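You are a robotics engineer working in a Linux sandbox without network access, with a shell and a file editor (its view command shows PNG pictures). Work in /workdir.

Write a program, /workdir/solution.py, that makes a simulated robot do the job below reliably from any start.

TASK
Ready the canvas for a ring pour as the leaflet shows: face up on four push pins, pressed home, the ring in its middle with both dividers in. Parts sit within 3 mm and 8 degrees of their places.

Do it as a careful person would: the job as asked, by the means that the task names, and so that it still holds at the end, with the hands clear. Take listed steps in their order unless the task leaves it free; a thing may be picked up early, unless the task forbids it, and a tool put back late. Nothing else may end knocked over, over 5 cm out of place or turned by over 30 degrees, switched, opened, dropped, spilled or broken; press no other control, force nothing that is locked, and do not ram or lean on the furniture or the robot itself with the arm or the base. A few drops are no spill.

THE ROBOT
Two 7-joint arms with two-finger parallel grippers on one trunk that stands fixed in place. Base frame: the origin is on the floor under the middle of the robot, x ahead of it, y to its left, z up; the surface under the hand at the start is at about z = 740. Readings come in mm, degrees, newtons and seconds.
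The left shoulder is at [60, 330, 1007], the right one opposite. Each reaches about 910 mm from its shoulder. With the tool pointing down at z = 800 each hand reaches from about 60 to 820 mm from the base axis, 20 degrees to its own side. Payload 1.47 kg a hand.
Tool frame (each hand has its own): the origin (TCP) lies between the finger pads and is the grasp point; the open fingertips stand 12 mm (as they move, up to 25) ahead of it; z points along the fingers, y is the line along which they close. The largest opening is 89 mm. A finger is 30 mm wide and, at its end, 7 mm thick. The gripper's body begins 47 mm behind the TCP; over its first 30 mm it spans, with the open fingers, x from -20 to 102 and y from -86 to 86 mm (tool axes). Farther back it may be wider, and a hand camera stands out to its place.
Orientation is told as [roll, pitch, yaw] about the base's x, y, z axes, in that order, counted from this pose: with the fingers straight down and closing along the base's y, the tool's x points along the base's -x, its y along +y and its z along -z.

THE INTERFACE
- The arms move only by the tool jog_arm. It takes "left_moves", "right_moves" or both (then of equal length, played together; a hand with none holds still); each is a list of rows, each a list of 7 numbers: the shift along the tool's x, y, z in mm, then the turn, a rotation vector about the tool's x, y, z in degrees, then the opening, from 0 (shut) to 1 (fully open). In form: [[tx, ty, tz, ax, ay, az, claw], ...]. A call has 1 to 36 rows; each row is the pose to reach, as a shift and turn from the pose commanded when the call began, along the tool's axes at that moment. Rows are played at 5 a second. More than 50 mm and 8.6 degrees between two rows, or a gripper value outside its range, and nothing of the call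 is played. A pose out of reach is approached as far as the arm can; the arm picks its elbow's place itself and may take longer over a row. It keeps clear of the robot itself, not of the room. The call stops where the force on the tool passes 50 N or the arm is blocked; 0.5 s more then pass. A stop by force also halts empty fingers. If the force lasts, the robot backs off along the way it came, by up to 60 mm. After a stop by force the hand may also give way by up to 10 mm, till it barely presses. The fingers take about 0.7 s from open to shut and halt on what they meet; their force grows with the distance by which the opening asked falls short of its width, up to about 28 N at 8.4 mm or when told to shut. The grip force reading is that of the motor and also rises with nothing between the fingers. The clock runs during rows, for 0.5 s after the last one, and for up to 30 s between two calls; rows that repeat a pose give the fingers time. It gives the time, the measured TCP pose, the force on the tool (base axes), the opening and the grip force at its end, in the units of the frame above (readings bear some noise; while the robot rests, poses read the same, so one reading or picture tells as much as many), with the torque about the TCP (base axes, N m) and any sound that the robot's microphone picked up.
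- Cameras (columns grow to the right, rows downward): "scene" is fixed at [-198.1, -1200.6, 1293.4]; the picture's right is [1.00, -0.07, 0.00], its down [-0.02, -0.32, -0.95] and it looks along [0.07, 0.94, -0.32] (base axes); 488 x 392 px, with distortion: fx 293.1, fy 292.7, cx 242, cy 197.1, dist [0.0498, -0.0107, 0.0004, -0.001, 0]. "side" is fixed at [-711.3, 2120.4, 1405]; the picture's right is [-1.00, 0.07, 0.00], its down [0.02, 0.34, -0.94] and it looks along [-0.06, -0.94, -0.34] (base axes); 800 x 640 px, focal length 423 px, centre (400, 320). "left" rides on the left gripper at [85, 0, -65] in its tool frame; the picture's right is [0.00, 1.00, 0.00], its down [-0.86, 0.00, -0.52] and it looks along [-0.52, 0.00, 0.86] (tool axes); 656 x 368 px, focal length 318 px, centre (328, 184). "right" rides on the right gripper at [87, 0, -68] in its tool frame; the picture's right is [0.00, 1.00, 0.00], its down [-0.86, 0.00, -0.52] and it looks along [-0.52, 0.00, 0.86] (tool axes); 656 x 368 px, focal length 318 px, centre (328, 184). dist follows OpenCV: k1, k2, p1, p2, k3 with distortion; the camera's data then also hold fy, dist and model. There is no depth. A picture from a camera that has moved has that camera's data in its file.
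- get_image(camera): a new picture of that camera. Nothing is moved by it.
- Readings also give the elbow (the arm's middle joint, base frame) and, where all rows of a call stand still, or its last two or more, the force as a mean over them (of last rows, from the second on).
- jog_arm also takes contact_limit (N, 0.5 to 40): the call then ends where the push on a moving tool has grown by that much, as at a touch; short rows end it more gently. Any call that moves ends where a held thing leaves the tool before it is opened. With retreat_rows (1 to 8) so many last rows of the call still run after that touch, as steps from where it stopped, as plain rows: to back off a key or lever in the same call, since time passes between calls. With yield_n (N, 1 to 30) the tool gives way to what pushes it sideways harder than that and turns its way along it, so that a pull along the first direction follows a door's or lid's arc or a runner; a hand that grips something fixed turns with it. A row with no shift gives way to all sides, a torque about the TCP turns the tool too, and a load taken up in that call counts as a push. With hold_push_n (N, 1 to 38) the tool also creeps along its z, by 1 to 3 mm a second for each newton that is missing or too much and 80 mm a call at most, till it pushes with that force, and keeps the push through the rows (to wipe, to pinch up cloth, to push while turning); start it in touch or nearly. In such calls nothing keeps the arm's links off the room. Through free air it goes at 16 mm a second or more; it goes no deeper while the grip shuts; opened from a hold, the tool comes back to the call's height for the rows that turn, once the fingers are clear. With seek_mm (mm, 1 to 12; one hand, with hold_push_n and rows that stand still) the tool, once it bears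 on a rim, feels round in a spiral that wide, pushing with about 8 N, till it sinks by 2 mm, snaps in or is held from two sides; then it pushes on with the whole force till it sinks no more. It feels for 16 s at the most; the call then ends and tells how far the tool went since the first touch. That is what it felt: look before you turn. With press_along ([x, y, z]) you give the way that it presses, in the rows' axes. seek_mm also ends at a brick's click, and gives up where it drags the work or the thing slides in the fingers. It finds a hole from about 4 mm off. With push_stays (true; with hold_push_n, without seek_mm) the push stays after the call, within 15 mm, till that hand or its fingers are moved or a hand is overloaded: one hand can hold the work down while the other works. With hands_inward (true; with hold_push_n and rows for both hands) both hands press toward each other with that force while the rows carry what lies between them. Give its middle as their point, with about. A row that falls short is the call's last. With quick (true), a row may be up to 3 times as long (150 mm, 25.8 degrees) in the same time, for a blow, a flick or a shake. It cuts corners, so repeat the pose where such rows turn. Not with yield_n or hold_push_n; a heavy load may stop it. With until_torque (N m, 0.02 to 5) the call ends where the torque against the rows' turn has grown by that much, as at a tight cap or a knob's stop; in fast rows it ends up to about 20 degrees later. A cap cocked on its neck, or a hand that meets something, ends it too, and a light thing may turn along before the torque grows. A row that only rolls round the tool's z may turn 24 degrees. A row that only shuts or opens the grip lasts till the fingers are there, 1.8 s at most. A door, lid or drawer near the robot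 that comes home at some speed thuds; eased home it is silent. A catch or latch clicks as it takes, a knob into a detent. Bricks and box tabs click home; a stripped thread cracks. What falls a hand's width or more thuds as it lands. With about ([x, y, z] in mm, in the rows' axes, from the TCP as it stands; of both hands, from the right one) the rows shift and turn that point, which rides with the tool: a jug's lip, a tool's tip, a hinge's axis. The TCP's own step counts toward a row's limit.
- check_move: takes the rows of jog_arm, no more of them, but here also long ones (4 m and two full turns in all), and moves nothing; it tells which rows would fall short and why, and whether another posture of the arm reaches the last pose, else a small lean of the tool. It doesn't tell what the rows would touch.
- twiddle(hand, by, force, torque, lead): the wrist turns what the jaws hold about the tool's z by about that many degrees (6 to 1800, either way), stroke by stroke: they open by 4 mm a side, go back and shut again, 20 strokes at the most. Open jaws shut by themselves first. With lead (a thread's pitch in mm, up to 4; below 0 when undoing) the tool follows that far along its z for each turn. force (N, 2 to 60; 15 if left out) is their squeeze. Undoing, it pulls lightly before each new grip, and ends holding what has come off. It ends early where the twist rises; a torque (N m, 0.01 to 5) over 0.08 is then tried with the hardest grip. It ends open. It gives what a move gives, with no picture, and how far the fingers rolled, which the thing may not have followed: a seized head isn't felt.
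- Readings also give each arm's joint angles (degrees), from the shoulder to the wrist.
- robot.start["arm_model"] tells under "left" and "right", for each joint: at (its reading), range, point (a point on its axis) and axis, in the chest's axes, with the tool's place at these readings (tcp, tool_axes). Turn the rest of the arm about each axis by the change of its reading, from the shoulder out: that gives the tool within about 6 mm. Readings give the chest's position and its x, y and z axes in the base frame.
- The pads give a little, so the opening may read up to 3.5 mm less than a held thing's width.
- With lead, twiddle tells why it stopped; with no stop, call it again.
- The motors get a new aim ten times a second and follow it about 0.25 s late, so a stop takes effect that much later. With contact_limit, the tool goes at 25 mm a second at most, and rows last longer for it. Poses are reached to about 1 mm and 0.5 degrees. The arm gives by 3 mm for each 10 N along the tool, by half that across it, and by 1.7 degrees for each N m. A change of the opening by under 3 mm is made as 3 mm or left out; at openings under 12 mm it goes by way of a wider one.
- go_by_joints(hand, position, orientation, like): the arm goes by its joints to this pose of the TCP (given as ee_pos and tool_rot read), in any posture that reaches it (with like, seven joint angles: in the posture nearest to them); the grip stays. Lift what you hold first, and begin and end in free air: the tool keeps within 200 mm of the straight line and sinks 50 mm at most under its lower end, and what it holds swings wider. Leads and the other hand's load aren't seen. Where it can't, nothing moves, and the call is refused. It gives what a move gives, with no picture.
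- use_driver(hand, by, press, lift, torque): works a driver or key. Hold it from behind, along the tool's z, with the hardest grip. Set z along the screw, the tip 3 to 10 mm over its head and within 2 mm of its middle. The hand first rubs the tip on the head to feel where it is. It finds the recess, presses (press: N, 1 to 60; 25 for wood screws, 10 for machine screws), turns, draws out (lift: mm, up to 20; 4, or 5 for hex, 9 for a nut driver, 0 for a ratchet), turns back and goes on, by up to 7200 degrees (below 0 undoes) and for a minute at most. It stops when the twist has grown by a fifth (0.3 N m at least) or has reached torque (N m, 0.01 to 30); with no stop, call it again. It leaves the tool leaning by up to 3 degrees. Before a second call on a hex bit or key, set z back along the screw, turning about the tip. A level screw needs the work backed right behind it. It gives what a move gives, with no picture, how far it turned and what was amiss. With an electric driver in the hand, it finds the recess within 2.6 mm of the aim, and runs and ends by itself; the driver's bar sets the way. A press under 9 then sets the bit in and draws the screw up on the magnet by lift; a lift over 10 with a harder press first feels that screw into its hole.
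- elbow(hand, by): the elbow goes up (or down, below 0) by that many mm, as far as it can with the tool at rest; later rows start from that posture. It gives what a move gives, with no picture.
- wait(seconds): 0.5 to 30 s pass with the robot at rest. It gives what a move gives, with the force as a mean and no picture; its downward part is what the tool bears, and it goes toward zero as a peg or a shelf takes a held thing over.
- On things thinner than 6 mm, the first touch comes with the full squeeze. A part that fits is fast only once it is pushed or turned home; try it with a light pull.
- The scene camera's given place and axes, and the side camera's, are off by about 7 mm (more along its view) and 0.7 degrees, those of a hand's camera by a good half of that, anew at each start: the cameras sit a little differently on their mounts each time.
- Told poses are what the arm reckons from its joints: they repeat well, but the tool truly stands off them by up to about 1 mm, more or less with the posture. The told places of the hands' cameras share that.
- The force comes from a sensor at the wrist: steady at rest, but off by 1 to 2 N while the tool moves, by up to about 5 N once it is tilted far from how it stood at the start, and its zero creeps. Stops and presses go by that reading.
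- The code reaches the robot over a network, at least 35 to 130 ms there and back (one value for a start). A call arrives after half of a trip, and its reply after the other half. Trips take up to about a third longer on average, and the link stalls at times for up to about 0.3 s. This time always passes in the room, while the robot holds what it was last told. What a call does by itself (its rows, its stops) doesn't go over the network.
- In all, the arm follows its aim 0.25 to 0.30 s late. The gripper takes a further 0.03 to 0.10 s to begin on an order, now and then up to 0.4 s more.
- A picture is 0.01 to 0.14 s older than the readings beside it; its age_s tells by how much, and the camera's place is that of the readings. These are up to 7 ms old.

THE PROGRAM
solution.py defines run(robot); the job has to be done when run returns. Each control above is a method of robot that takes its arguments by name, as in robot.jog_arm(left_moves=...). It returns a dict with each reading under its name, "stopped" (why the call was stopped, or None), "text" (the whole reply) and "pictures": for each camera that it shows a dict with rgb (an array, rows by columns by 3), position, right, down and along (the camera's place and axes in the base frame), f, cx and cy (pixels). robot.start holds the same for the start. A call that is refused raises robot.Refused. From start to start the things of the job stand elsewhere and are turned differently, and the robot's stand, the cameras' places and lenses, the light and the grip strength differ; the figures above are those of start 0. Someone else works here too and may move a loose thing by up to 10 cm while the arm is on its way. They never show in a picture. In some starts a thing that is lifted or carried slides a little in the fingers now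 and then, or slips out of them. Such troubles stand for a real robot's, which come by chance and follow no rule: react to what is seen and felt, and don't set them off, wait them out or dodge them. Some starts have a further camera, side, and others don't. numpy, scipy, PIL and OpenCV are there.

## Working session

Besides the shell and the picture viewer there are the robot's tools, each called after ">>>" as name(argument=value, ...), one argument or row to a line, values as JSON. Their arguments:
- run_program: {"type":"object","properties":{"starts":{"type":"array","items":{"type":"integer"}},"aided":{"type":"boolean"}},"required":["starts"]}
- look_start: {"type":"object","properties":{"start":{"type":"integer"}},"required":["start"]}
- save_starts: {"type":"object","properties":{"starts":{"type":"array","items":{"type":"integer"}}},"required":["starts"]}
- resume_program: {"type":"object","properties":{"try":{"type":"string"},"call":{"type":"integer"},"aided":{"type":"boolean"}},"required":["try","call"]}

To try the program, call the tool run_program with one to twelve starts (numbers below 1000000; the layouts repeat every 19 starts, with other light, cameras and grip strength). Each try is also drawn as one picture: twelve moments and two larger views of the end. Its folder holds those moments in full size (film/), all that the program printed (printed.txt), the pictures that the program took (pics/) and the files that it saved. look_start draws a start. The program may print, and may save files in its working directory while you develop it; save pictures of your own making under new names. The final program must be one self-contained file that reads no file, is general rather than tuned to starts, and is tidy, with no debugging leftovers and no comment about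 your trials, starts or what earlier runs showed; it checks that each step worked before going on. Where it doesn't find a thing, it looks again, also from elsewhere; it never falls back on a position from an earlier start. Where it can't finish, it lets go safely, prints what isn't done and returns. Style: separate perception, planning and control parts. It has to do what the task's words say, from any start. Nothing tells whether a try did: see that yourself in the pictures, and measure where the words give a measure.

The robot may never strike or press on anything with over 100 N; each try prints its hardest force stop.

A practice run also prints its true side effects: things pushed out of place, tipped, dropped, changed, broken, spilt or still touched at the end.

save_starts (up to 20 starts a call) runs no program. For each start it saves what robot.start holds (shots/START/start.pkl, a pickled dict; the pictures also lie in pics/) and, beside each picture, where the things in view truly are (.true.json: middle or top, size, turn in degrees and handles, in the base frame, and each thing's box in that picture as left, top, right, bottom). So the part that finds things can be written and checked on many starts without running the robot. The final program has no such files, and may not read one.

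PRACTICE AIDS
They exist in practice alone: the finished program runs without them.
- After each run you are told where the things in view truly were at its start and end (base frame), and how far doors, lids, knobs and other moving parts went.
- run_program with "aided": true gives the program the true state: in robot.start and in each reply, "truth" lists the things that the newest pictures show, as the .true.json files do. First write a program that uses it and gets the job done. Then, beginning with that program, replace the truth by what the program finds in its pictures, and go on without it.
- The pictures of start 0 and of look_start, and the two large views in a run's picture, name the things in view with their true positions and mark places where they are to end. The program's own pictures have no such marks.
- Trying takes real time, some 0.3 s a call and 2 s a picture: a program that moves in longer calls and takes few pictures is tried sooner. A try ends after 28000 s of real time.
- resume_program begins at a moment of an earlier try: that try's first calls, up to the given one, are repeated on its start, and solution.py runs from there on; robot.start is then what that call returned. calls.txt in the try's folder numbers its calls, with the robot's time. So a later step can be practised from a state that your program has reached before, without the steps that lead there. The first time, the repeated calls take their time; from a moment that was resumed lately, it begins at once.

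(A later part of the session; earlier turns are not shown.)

>>> run_program(
  starts=[63,66,68,70,71,52,75,76,77,78,79,80],
  aided=true,
)

```text
start 63: the program ran to its end; ended at 1466 s after 931 calls; force stops 0; side effects: none; picture: runs/040_start63/film.png
truly, at the start (base frame, mm): primed canvas middle [516.0, -128.0, 755.0], turned -89.0 degrees; pouring ring middle [558.0, -478.0, 769.0], turned -179.0 degrees; pink divider middle [559.0, -317.0, 776.0], turned 1.0 degrees; teal divider middle [560.0, -387.0, 776.0], turned 1.0 degrees; push pin middle [589.0, 187.0, 755.0], turned 90.0 degrees; push pin middle [502.0, 190.0, 755.0], turned 115.0 degrees; push pin middle [367.0, 22.0, 755.0], turned -139.0 degrees; push pin middle [380.0, 87.0, 755.0], turned -127.0 degrees; canvas work board middle [494.0, -128.0, 751.0], turned -89.0 degrees
truly, at the end (base frame, mm): primed canvas middle [508.0, -138.0, 778.0], turned -90.0 degrees; pouring ring middle [508.0, -138.0, 810.0], turned -180.0 degrees; pink divider middle [508.0, -138.0, 818.0], turned -90.0 degrees; teal divider middle [508.0, -138.0, 818.0], turned 0.0 degrees; push pin middle [422.0, -225.0, 762.0], turned 125.0 degrees; teal mailer left inner wall middle [485.0, -781.0, 741.0], turned to 0.0 degrees (shut 90.0, open 0.0); teal mailer left wall top middle [485.0, -815.0, 741.0], turned to 0.0 degrees (shut 90.0, open 0.0); teal mailer left front ear middle [399.0, -860.0, 741.0], turned to -0.0 degrees (shut 90.0, open 0.0); teal mailer left outer wall middle [485.0, -850.0, 741.0], turned to -0.0 degrees (shut 90.0, open 0.0)
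truly, parts that move: teal mailer left inner wall turns from 90 (shut) to 0 (open) degrees: 0 at the start, 0 to 0 on the way, 0 at the end; teal mailer left wall top turns from 90 (shut) to 0 (open) degrees: 0 at the start, 0 to 0 on the way, 0 at the end; teal mailer left front ear turns from 90 (shut) to 0 (open) degrees: -0 at the start, -0 to -0 on the way, -0 at the end; teal mailer left outer wall turns from 90 (shut) to 0 (open) degrees: -0 at the start, -0 to -0 on the way, -0 at the end; teal mailer left back ear turns from 90 (shut) to 0 (open) degrees: 0 at the start, 0 to 0 on the way, 0 at the end; teal mailer left lid wing turns from 90 (shut) to 0 (open) degrees: 0 at the start, 0 to 0 on the way, 0 at the end

start 66: the program ran to its end; ended at 1008 s after 633 calls; force stops 0; side effects: none; picture: runs/040_start66/film.png
truly, at the start (base frame, mm): primed canvas middle [513.0, -3.0, 755.0], turned -90.0 degrees; pouring ring middle [535.0, -325.0, 769.0], turned -54.0 degrees; pink divider middle [554.0, -192.0, 776.0], turned 0.0 degrees; teal divider middle [554.0, -262.0, 776.0], turned 0.0 degrees; push pin middle [586.0, 188.0, 755.0], turned 61.0 degrees; push pin middle [554.0, 302.0, 755.0], turned -5.0 degrees; push pin middle [588.0, 150.0, 755.0], turned 35.0 degrees; push pin middle [402.0, 192.0, 755.0], turned 109.0 degrees; leaflet middle [812.0, -39.0, 873.0], turned -78.0 degrees; canvas work board middle [491.0, -3.0, 751.0], turned -90.0 degrees
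truly, at the end (base frame, mm): primed canvas middle [510.0, -2.0, 777.0], turned -136.0 degrees; pouring ring middle [510.0, -2.0, 809.0], turned -47.0 degrees; pink divider middle [511.0, -2.0, 818.0], turned -47.0 degrees; teal divider middle [511.0, -1.0, 818.0], turned 43.0 degrees; push pin middle [389.0, 0.0, 762.0], turned 100.0 degrees; push pin middle [513.0, 120.0, 762.0], turned 33.0 degrees; push pin middle [508.0, -124.0, 762.0], turned 34.0 degrees; push pin middle [632.0, -4.0, 762.0], turned -36.0 degrees; teal mailer left inner wall middle [485.0, -681.0, 741.0], turned to 0.0 degrees (shut 90.0, open 0.0); teal mailer left wall top middle [485.0, -715.0, 741.0], turned to 0.0 degrees (shut 90.0, open 0.0)
truly, parts that move: teal mailer left inner wall turns from 90 (shut) to 0 (open) degrees: 0 at the start, 0 to 0 on the way, 0 at the end; teal mailer left outer wall turns from 90 (shut) to 0 (open) degrees: -0 at the start, -0 to -0 on the way, -0 at the end; teal mailer left back ear turns from 90 (shut) to 0 (open) degrees: 0 at the start, 0 to 0 on the way, 0 at the end; teal mailer left wall top turns from 90 (shut) to 0 (open) degrees: 0 at the start, 0 to 0 on the way, 0 at the end

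start 68: the program ran to its end; ended at 952 s after 575 calls; force stops 0; side effects: none; picture: runs/040_start68/film.png
truly, at the start (base frame, mm): primed canvas middle [463.0, -163.0, 755.0], turned -90.0 degrees; pouring ring middle [324.0, -420.0, 769.0], turned 25.0 degrees; pink divider middle [502.0, -353.0, 776.0], turned 0.0 degrees; teal divider middle [502.0, -423.0, 776.0], turned 0.0 degrees; push pin middle [317.0, -36.0, 755.0], turned 137.0 degrees; push pin middle [401.0, -16.0, 755.0], turned 25.0 degrees; push pin middle [470.0, -16.0, 755.0], turned -38.0 degrees; push pin middle [506.0, 68.0, 755.0], turned 110.0 degrees; canvas work board middle [441.0, -163.0, 751.0], turned -90.0 degrees; leaflet middle [747.0, -178.0, 873.0], turned -87.0 degrees; teal mailer left inner wall middle [435.0, -781.0, 741.0], turned to 0.0 degrees (shut 90.0, open 0.0)
truly, at the end (base frame, mm): primed canvas middle [465.0, -172.0, 778.0], turned -89.0 degrees; pouring ring middle [466.0, -172.0, 810.0], turned 2.0 degrees; pink divider middle [466.0, -172.0, 818.0], turned -88.0 degrees; teal divider middle [466.0, -172.0, 818.0], turned 2.0 degrees; push pin middle [377.0, -87.0, 762.0], turned 102.0 degrees; push pin middle [381.0, -260.0, 762.0], turned 79.0 degrees; push pin middle [550.0, -84.0, 762.0], turned 101.0 degrees; push pin middle [553.0, -256.0, 762.0], turned -101.0 degrees; teal mailer left inner wall middle [435.0, -781.0, 741.0], turned to 0.0 degrees (shut 90.0, open 0.0); teal mailer left wall top middle [435.0, -815.0, 741.0], turned to 0.0 degrees (shut 90.0, open 0.0); teal mailer left outer wall middle [435.0, -850.0, 741.0], turned to -0.0 degrees (shut 90.0, open 0.0); teal mailer left front ear middle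 [349.0, -860.0, 741.0], turned to -0.0 degrees (shut 90.0, open 0.0); teal mailer left back ear middle [522.0, -860.0, 741.0], turned to 0.0 degrees (shut 90.0, open 0.0)
truly, parts that move: teal mailer left inner wall turns from 90 (shut) to 0 (open) degrees: 0 at the start, 0 to 0 on the way, 0 at the end; teal mailer left wall top turns from 90 (shut) to 0 (open) degrees: 0 at the start, 0 to 0 on the way, 0 at the end; teal mailer left outer wall turns from 90 (shut) to 0 (open) degrees: -0 at the start, -0 to -0 on the way, -0 at the end; teal mailer left front ear turns from 90 (shut) to 0 (open) degrees: -0 at the start, -0 to -0 on the way, -0 at the end; teal mailer left back ear turns from 90 (shut) to 0 (open) degrees: 0 at the start, 0 to 0 on the way, 0 at the end

start 70: the program ran to its end; ended at 953 s after 580 calls; force stops 0; side effects: none; picture: runs/040_start70/film.png
truly, at the start (base frame, mm): primed canvas middle [472.0, -60.0, 755.0], turned -90.0 degrees; pouring ring middle [542.0, -396.0, 769.0], turned -111.0 degrees; pink divider middle [513.0, -250.0, 776.0], turned 0.0 degrees; teal divider middle [513.0, -320.0, 776.0], turned 0.0 degrees; push pin middle [364.0, 83.0, 755.0], turned 141.0 degrees; push pin middle [447.0, 109.0, 755.0], turned 134.0 degrees; push pin middle [370.0, 267.0, 755.0], turned -27.0 degrees; push pin middle [511.0, 215.0, 755.0], turned 69.0 degrees; canvas work board middle [450.0, -60.0, 751.0], turned -90.0 degrees; leaflet middle [762.0, -124.0, 873.0], turned -93.0 degrees
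truly, at the end (base frame, mm): primed canvas middle [470.0, -68.0, 778.0], turned -90.0 degrees; pouring ring middle [470.0, -68.0, 810.0], turned -92.0 degrees; pink divider middle [470.0, -68.0, 818.0], turned -91.0 degrees; teal divider middle [470.0, -68.0, 818.0], turned -2.0 degrees; push pin middle [384.0, 18.0, 762.0], turned 101.0 degrees; push pin middle [383.0, -154.0, 762.0], turned -171.0 degrees; push pin middle [556.0, 18.0, 762.0], turned -37.0 degrees; push pin middle [556.0, -155.0, 763.0], turned 79.0 degrees; teal mailer left inner wall middle [435.0, -731.0, 741.0], turned to 0.0 degrees (shut 90.0, open 0.0); teal mailer left wall top middle [435.0, -765.0, 741.0], turned to 0.0 degrees (shut 90.0, open 0.0)
truly, parts that move: teal mailer left inner wall turns from 90 (shut) to 0 (open) degrees: 0 at the start, 0 to 0 on the way, 0 at the end; teal mailer left wall top turns from 90 (shut) to 0 (open) degrees: 0 at the start, 0 to 0 on the way, 0 at the end; teal mailer left outer wall turns from 90 (shut) to 0 (open) degrees: -0 at the start, -0 to -0 on the way, -0 at the end; teal mailer left front ear turns from 90 (shut) to 0 (open) degrees: -0 at the start, -0 to -0 on the way, -0 at the end; teal mailer left back ear turns from 90 (shut) to 0 (open) degrees: 0 at the start, 0 to 0 on the way, 0 at the end; teal mailer left lid wing turns from 90 (shut) to 0 (open) degrees: 0 at the start, 0 to 0 on the way, 0 at the end

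start 71: the program ran to its end; ended at 852 s after 530 calls; force stops 0; side effects: none; picture: runs/040_start71/film.png
truly, at the start (base frame, mm): primed canvas middle [468.0, -75.0, 755.0], turned -89.0 degrees; pouring ring middle [592.0, -327.0, 769.0], turned -177.0 degrees; pink divider middle [510.0, -264.0, 776.0], turned 1.0 degrees; teal divider middle [511.0, -334.0, 776.0], turned 1.0 degrees; push pin middle [320.0, 146.0, 755.0], turned 93.0 degrees; push pin middle [395.0, 196.0, 755.0], turned -18.0 degrees; push pin middle [354.0, 90.0, 755.0], turned -98.0 degrees; push pin middle [506.0, 145.0, 755.0], turned -63.0 degrees; canvas work board middle [446.0, -75.0, 751.0], turned -89.0 degrees; leaflet middle [773.0, -77.0, 873.0], turned -83.0 degrees
truly, at the end (base frame, mm): primed canvas middle [467.0, -81.0, 777.0], turned -89.0 degrees; pouring ring middle [467.0, -79.0, 809.0], turned -178.0 degrees; pink divider middle [467.0, -79.0, 818.0], turned -88.0 degrees; teal divider middle [467.0, -80.0, 818.0], turned 2.0 degrees; push pin middle [552.0, 6.0, 762.0], turned 103.0 degrees; push pin middle [555.0, -166.0, 762.0], turned 102.0 degrees; push pin middle [380.0, 4.0, 762.0], turned 80.0 degrees; push pin middle [382.0, -168.0, 762.0], turned 103.0 degrees; teal mailer left inner wall middle [435.0, -731.0, 741.0], turned to 0.0 degrees (shut 90.0, open 0.0); teal mailer left wall top middle [435.0, -765.0, 741.0], turned to 0.0 degrees (shut 90.0, open 0.0); teal mailer left outer wall middle [435.0, -800.0, 741.0], turned to -0.0 degrees (shut 90.0, open 0.0); teal mailer left front ear middle [349.0, -810.0, 741.0], turned to -0.0 degrees (shut 90.0, open 0.0)
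truly, parts that move: teal mailer left inner wall turns from 90 (shut) to 0 (open) degrees: 0 at the start, 0 to 0 on the way, 0 at the end; teal mailer left wall top turns from 90 (shut) to 0 (open) degrees: 0 at the start, 0 to 0 on the way, 0 at the end; teal mailer left outer wall turns from 90 (shut) to 0 (open) degrees: -0 at the start, -0 to -0 on the way, -0 at the end; teal mailer left front ear turns from 90 (shut) to 0 (open) degrees: -0 at the start, -0 to -0 on the way, -0 at the end

start 52: the program ran to its end; ended at 884 s after 524 calls; force stops 0; side effects: none; picture: runs/040_start52/film.png
truly, at the start (base frame, mm): primed canvas middle [468.0, -75.0, 755.0], turned -89.0 degrees; pouring ring middle [592.0, -327.0, 769.0], turned -177.0 degrees; pink divider middle [510.0, -264.0, 776.0], turned 1.0 degrees; teal divider middle [511.0, -334.0, 776.0], turned 1.0 degrees; push pin middle [320.0, 146.0, 755.0], turned 93.0 degrees; push pin middle [395.0, 196.0, 755.0], turned -18.0 degrees; push pin middle [354.0, 90.0, 755.0], turned -98.0 degrees; push pin middle [506.0, 145.0, 755.0], turned -63.0 degrees; canvas work board middle [446.0, -75.0, 751.0], turned -89.0 degrees; leaflet middle [773.0, -77.0, 873.0], turned -83.0 degrees
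truly, at the end (base frame, mm): primed canvas middle [463.0, -82.0, 778.0], turned -89.0 degrees; pouring ring middle [463.0, -82.0, 810.0], turned 178.0 degrees; pink divider middle [464.0, -82.0, 818.0], turned -92.0 degrees; teal divider middle [464.0, -82.0, 818.0], turned -2.0 degrees; push pin middle [549.0, 5.0, 762.0], turned 98.0 degrees; push pin middle [550.0, -167.0, 762.0], turned 104.0 degrees; push pin middle [376.0, 3.0, 762.0], turned 79.0 degrees; push pin middle [378.0, -169.0, 762.0], turned 106.0 degrees; teal mailer left inner wall middle [435.0, -731.0, 741.0], turned to 0.0 degrees (shut 90.0, open 0.0); teal mailer left wall top middle [435.0, -765.0, 741.0], turned to 0.0 degrees (shut 90.0, open 0.0); teal mailer left outer wall middle [435.0, -800.0, 741.0], turned to -0.0 degrees (shut 90.0, open 0.0); teal mailer left front ear middle [349.0, -810.0, 741.0], turned to -0.0 degrees (shut 90.0, open 0.0)
truly, parts that move: teal mailer left inner wall turns from 90 (shut) to 0 (open) degrees: 0 at the start, 0 to 0 on the way, 0 at the end; teal mailer left wall top turns from 90 (shut) to 0 (open) degrees: 0 at the start, 0 to 0 on the way, 0 at the end; teal mailer left outer wall turns from 90 (shut) to 0 (open) degrees: -0 at the start, -0 to -0 on the way, -0 at the end; teal mailer left front ear turns from 90 (shut) to 0 (open) degrees: -0 at the start, -0 to -0 on the way, -0 at the end

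start 75: the program ran to its end; ended at 1113 s after 688 calls; force stops 0; side effects: none; picture: runs/040_start75/film.png
truly, at the start (base frame, mm): primed canvas middle [472.0, 90.0, 755.0], turned -90.0 degrees; pouring ring middle [570.0, -240.0, 769.0], turned -54.0 degrees; pink divider middle [513.0, -100.0, 776.0], turned 0.0 degrees; teal divider middle [513.0, -170.0, 776.0], turned 0.0 degrees; push pin middle [533.0, 398.0, 755.0], turned 85.0 degrees; push pin middle [557.0, 272.0, 755.0], turned 12.0 degrees; push pin middle [570.0, 219.0, 755.0], turned 27.0 degrees; canvas work board middle [450.0, 90.0, 751.0], turned -90.0 degrees; leaflet middle [756.0, 174.0, 873.0], turned -93.0 degrees
truly, at the end (base frame, mm): primed canvas middle [466.0, 88.0, 777.0], turned -124.0 degrees; pouring ring middle [466.0, 88.0, 809.0], turned -36.0 degrees; pink divider middle [466.0, 88.0, 818.0], turned -126.0 degrees; teal divider middle [467.0, 88.0, 818.0], turned -36.0 degrees; push pin middle [347.0, 65.0, 762.0], turned 67.0 degrees; push pin middle [489.0, -32.0, 762.0], turned -2.0 degrees; teal mailer left inner wall middle [435.0, -581.0, 741.0], turned to 0.0 degrees (shut 90.0, open 0.0); teal mailer left wall top middle [435.0, -615.0, 741.0], turned to 0.0 degrees (shut 90.0, open 0.0); teal mailer left outer wall middle [435.0, -650.0, 741.0], turned to -0.0 degrees (shut 90.0, open 0.0)
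truly, parts that move: teal mailer left inner wall turns from 90 (shut) to 0 (open) degrees: 0 at the start, 0 to 0 on the way, 0 at the end; teal mailer left wall top turns from 90 (shut) to 0 (open) degrees: 0 at the start, 0 to 0 on the way, 0 at the end; teal mailer left outer wall turns from 90 (shut) to 0 (open) degrees: -0 at the start, -0 to -0 on the way, -0 at the end; teal mailer left back ear turns from 90 (shut) to 0 (open) degrees: 0 at the start, 0 to 0 on the way, 0 at the end; teal mailer left lid wing turns from 90 (shut) to 0 (open) degrees: 0 at the start, 0 to 0 on the way, 0 at the end; teal mailer left front ear turns from 90 (shut) to 0 (open) degrees: -0 at the start, -0 to -0 on the way, -0 at the end

start 76: the program ran to its end; ended at 906 s after 584 calls; force stops 0; side effects: none; picture: runs/040_start76/film.png
truly, at the start (base frame, mm): primed canvas middle [422.0, -10.0, 755.0], turned -90.0 degrees; pouring ring middle [287.0, -213.0, 769.0], turned 61.0 degrees; pink divider middle [463.0, -200.0, 776.0], turned 0.0 degrees; teal divider middle [463.0, -270.0, 776.0], turned 0.0 degrees; push pin middle [330.0, 211.0, 755.0], turned -171.0 degrees; push pin middle [494.0, 264.0, 755.0], turned 45.0 degrees; push pin middle [483.0, 211.0, 755.0], turned -32.0 degrees; canvas work board middle [400.0, -10.0, 751.0], turned -90.0 degrees; leaflet middle [697.0, 4.0, 873.0], turned -96.0 degrees
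truly, at the end (base frame, mm): primed canvas middle [419.0, -18.0, 778.0], turned -90.0 degrees; pouring ring middle [420.0, -19.0, 810.0], turned 90.0 degrees; pink divider middle [421.0, -19.0, 818.0], turned -90.0 degrees; teal divider middle [421.0, -19.0, 818.0], turned 0.0 degrees; push pin middle [506.0, -105.0, 763.0], turned 99.0 degrees; push pin middle [333.0, -105.0, 762.0], turned -76.0 degrees; teal mailer left inner wall middle [385.0, -681.0, 741.0], turned to 0.0 degrees (shut 90.0, open 0.0); teal mailer left wall top middle [385.0, -715.0, 741.0], turned to 0.0 degrees (shut 90.0, open 0.0); teal mailer left outer wall middle [385.0, -750.0, 741.0], turned to -0.0 degrees (shut 90.0, open 0.0)
truly, parts that move: teal mailer left inner wall turns from 90 (shut) to 0 (open) degrees: 0 at the start, 0 to 0 on the way, 0 at the end; teal mailer left wall top turns from 90 (shut) to 0 (open) degrees: 0 at the start, 0 to 0 on the way, 0 at the end; teal mailer left outer wall turns from 90 (shut) to 0 (open) degrees: -0 at the start, -0 to -0 on the way, -0 at the end

start 77: the program ran to its end; ended at 937 s after 583 calls; force stops 0; side effects: none; picture: runs/040_start77/film.png
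truly, at the start (base frame, mm): primed canvas middle [472.0, 90.0, 755.0], turned -90.0 degrees; pouring ring middle [340.0, -152.0, 769.0], turned -13.0 degrees; pink divider middle [513.0, -100.0, 776.0], turned 0.0 degrees; teal divider middle [513.0, -170.0, 776.0], turned 0.0 degrees; push pin middle [471.0, -40.0, 755.0], turned 115.0 degrees; push pin middle [382.0, 414.0, 755.0], turned -150.0 degrees; canvas work board middle [450.0, 90.0, 751.0], turned -90.0 degrees; leaflet middle [766.0, 52.0, 873.0], turned -100.0 degrees
truly, at the end (base frame, mm): primed canvas middle [468.0, 81.0, 777.0], turned -90.0 degrees; pouring ring middle [467.0, 81.0, 809.0], turned -1.0 degrees; pink divider middle [467.0, 81.0, 818.0], turned -91.0 degrees; teal divider middle [468.0, 81.0, 818.0], turned -1.0 degrees; push pin middle [382.0, -6.0, 762.0], turned 78.0 degrees; teal mailer left inner wall middle [435.0, -581.0, 741.0], turned to 0.0 degrees (shut 90.0, open 0.0); teal mailer left wall top middle [435.0, -615.0, 741.0], turned to 0.0 degrees (shut 90.0, open 0.0); teal mailer left outer wall middle [435.0, -650.0, 741.0], turned to -0.0 degrees (shut 90.0, open 0.0)
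truly, parts that move: teal mailer left inner wall turns from 90 (shut) to 0 (open) degrees: 0 at the start, 0 to 0 on the way, 0 at the end; teal mailer left wall top turns from 90 (shut) to 0 (open) degrees: 0 at the start, 0 to 0 on the way, 0 at the end; teal mailer left outer wall turns from 90 (shut) to 0 (open) degrees: -0 at the start, -0 to -0 on the way, -0 at the end

start 78: the program ran to its end; ended at 949 s after 587 calls; force stops 0; side effects: none; picture: runs/040_start78/film.png
truly, at the start (base frame, mm): primed canvas middle [472.0, 40.0, 755.0], turned -90.0 degrees; pouring ring middle [364.0, -225.0, 769.0], turned 98.0 degrees; pink divider middle [513.0, -150.0, 776.0], turned 0.0 degrees; teal divider middle [513.0, -220.0, 776.0], turned 0.0 degrees; push pin middle [535.0, 197.0, 755.0], turned 20.0 degrees; push pin middle [433.0, 385.0, 755.0], turned 95.0 degrees; push pin middle [294.0, 116.0, 755.0], turned 167.0 degrees; push pin middle [340.0, 59.0, 755.0], turned -112.0 degrees; canvas work board middle [450.0, 40.0, 751.0], turned -90.0 degrees; leaflet middle [757.0, 36.0, 873.0], turned -81.0 degrees
truly, at the end (base frame, mm): primed canvas middle [467.0, 34.0, 777.0], turned -90.0 degrees; pouring ring middle [467.0, 35.0, 809.0], turned 90.0 degrees; pink divider middle [467.0, 36.0, 818.0], turned -90.0 degrees; teal divider middle [467.0, 35.0, 818.0], turned 0.0 degrees; push pin middle [382.0, 121.0, 762.0], turned 80.0 degrees; push pin middle [380.0, -51.0, 762.0], turned 106.0 degrees; push pin middle [553.0, -53.0, 762.0], turned 79.0 degrees; teal mailer left inner wall middle [435.0, -631.0, 741.0], turned to 0.0 degrees (shut 90.0, open 0.0); teal mailer left wall top middle [435.0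, -665.0, 741.0], turned to 0.0 degrees (shut 90.0, open 0.0); teal mailer left outer wall middle [435.0, -700.0, 741.0], turned to -0.0 degrees (shut 90.0, open 0.0)
truly, parts that move: teal mailer left inner wall turns from 90 (shut) to 0 (open) degrees: 0 at the start, 0 to 0 on the way, 0 at the end; teal mailer left wall top turns from 90 (shut) to 0 (open) degrees: 0 at the start, 0 to 0 on the way, 0 at the end; teal mailer left outer wall turns from 90 (shut) to 0 (open) degrees: -0 at the start, -0 to -0 on the way, -0 at the end

start 79: the program ran to its end; ended at 907 s after 554 calls; force stops 0; side effects: none; picture: runs/040_start79/film.png
truly, at the start (base frame, mm): primed canvas middle [465.0, -21.0, 755.0], turned -89.0 degrees; pouring ring middle [459.0, -337.0, 769.0], turned -6.0 degrees; pink divider middle [507.0, -211.0, 776.0], turned 1.0 degrees; teal divider middle [508.0, -281.0, 776.0], turned 1.0 degrees; push pin middle [351.0, 307.0, 755.0], turned 118.0 degrees; push pin middle [388.0, 200.0, 755.0], turned -148.0 degrees; push pin middle [453.0, 330.0, 755.0], turned 37.0 degrees; push pin middle [445.0, 286.0, 755.0], turned 62.0 degrees; canvas work board middle [443.0, -22.0, 751.0], turned -89.0 degrees; leaflet middle [733.0, 117.0, 873.0], turned -90.0 degrees
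truly, at the end (base frame, mm): primed canvas middle [461.0, -29.0, 777.0], turned -90.0 degrees; pouring ring middle [462.0, -30.0, 809.0], turned -2.0 degrees; pink divider middle [463.0, -30.0, 818.0], turned -92.0 degrees; teal divider middle [463.0, -30.0, 818.0], turned -2.0 degrees; push pin middle [547.0, -116.0, 762.0], turned 101.0 degrees; push pin middle [375.0, -115.0, 762.0], turned 124.0 degrees; push pin middle [375.0, 57.0, 762.0], turned 80.0 degrees; push pin middle [548.0, 57.0, 762.0], turned 101.0 degrees; teal mailer left inner wall middle [435.0, -631.0, 741.0], turned to 0.0 degrees (shut 90.0, open 0.0); teal mailer left wall top middle [435.0, -665.0, 741.0], turned to 0.0 degrees (shut 90.0, open 0.0); teal mailer left outer wall middle [435.0, -700.0, 741.0], turned to -0.0 degrees (shut 90.0, open 0.0); teal mailer left front ear middle [348.0, -710.0, 741.0], turned to -0.0 degrees (shut 90.0, open 0.0); teal mailer left back ear middle [522.0, -710.0, 741.0], turned to 0.0 degrees (shut 90.0, open 0.0)
truly, parts that move: teal mailer left inner wall turns from 90 (shut) to 0 (open) degrees: 0 at the start, 0 to 0 on the way, 0 at the end; teal mailer left wall top turns from 90 (shut) to 0 (open) degrees: 0 at the start, 0 to 0 on the way, 0 at the end; teal mailer left outer wall turns from 90 (shut) to 0 (open) degrees: -0 at the start, -0 to -0 on the way, -0 at the end; teal mailer left front ear turns from 90 (shut) to 0 (open) degrees: -0 at the start, -0 to -0 on the way, -0 at the end; teal mailer left back ear turns from 90 (shut) to 0 (open) degrees: 0 at the start, 0 to 0 on the way, 0 at the end; teal mailer left lid wing turns from 90 (shut) to 0 (open) degrees: 0 at the start, 0 to 0 on the way, 0 at the end

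start 80: the program ran to its end; ended at 860 s after 558 calls; force stops 0; side effects: none; picture: runs/040_start80/film.png
truly, at the start (base frame, mm): primed canvas middle [465.0, 82.0, 755.0], turned -91.0 degrees; pouring ring middle [324.0, -160.0, 769.0], turned -170.0 degrees; pink divider middle [504.0, -109.0, 776.0], turned -1.0 degrees; teal divider middle [503.0, -179.0, 776.0], turned -1.0 degrees; push pin middle [330.0, 342.0, 755.0], turned -109.0 degrees; push pin middle [320.0, 47.0, 755.0], turned -107.0 degrees; push pin middle [496.0, 407.0, 755.0], turned -154.0 degrees; push pin middle [327.0, 107.0, 755.0], turned 109.0 degrees; canvas work board middle [443.0, 82.0, 751.0], turned -91.0 degrees; leaflet middle [763.0, 104.0, 873.0], turned -93.0 degrees
truly, at the end (base frame, mm): primed canvas middle [462.0, 73.0, 777.0], turned -90.0 degrees; pouring ring middle [464.0, 73.0, 809.0], turned 179.0 degrees; pink divider middle [464.0, 73.0, 818.0], turned -91.0 degrees; teal divider middle [465.0, 73.0, 818.0], turned -1.0 degrees; push pin middle [376.0, 159.0, 762.0], turned 74.0 degrees; push pin middle [376.0, -13.0, 762.0], turned -13.0 degrees; teal mailer left inner wall middle [435.0, -581.0, 741.0], turned to 0.0 degrees (shut 90.0, open 0.0); teal mailer left wall top middle [435.0, -615.0, 741.0], turned to 0.0 degrees (shut 90.0, open 0.0); teal mailer left outer wall middle [435.0, -650.0, 741.0], turned to -0.0 degrees (shut 90.0, open 0.0); teal mailer left front ear middle [348.0, -660.0, 741.0], turned to -0.0 degrees (shut 90.0, open 0.0)
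truly, parts that move: teal mailer left inner wall turns from 90 (shut) to 0 (open) degrees: 0 at the start, 0 to 0 on the way, 0 at the end; teal mailer left wall top turns from 90 (shut) to 0 (open) degrees: 0 at the start, 0 to 0 on the way, 0 at the end; teal mailer left outer wall turns from 90 (shut) to 0 (open) degrees: -0 at the start, -0 to -0 on the way, -0 at the end; teal mailer left front ear turns from 90 (shut) to 0 (open) degrees: -0 at the start, -0 to -0 on the way, -0 at the end
```

```bash
cd /workdir && python sm.py 040 | cut -c1-220 | head -120
```

```text
040_start52 884s ring 0.0 -3 z 778 810 818 818 tilt 180 0 yaw 177 87 
040_start63 1466s ring 0.0 0 z 778 810 818 818 tilt 180 0 yaw 0 90 
    240 pin has slid in fingers | 436 pin has turned in fingers | 538 pin has turned in fingers | 679 pin has slid in fingers | 882 pin has turned in fingers | 1126 right hand held has slipped out | 1252 right hand held 
040_start66 1008s ring 0.0 -1 z 777 809 818 818 tilt 180 0 yaw 89 179 
    130 a pin has been moved | 646 right hand held has slipped out | 715 left hand held has slipped out
040_start68 952s ring 1.0 1 z 778 810 818 818 tilt 180 0 yaw 1 91 
    441 a pin has been moved
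040_start70 953s ring 0.0 -2 z 778 810 818 818 tilt 180 0 yaw 179 88 
    140 a pin has been moved
040_start71 852s ring 2.0 1 z 777 809 818 818 tilt 180 0 yaw 1 91 
040_start75 1113s ring 0.0 -2 z 777 809 818 818 tilt 180 0 yaw 178 88 
    121 a pin has been moved | 180 pin has slid in fingers | 373 pin has slid in fingers | 793 left hand held has slipped out
040_start76 906s ring 1.4 0 z 778 810 818 818 tilt 180 0 yaw 0 90 
    321 a pin has been moved
040_start77 937s ring 1.0 -1 z 777 809 818 818 tilt 180 0 yaw 179 89 
    280 a pin has been moved
040_start78 949s ring 1.0 0 z 777 809 818 818 tilt 180 0 yaw 0 90 
040_start79 907s ring 1.4 -2 z 777 809 818 818 tilt 180 0 yaw 178 88 
040_start80 860s ring 2.0 -1 z 777 809 818 818 tilt 180 0 yaw 179 89 
    225 a pin has been moved
```

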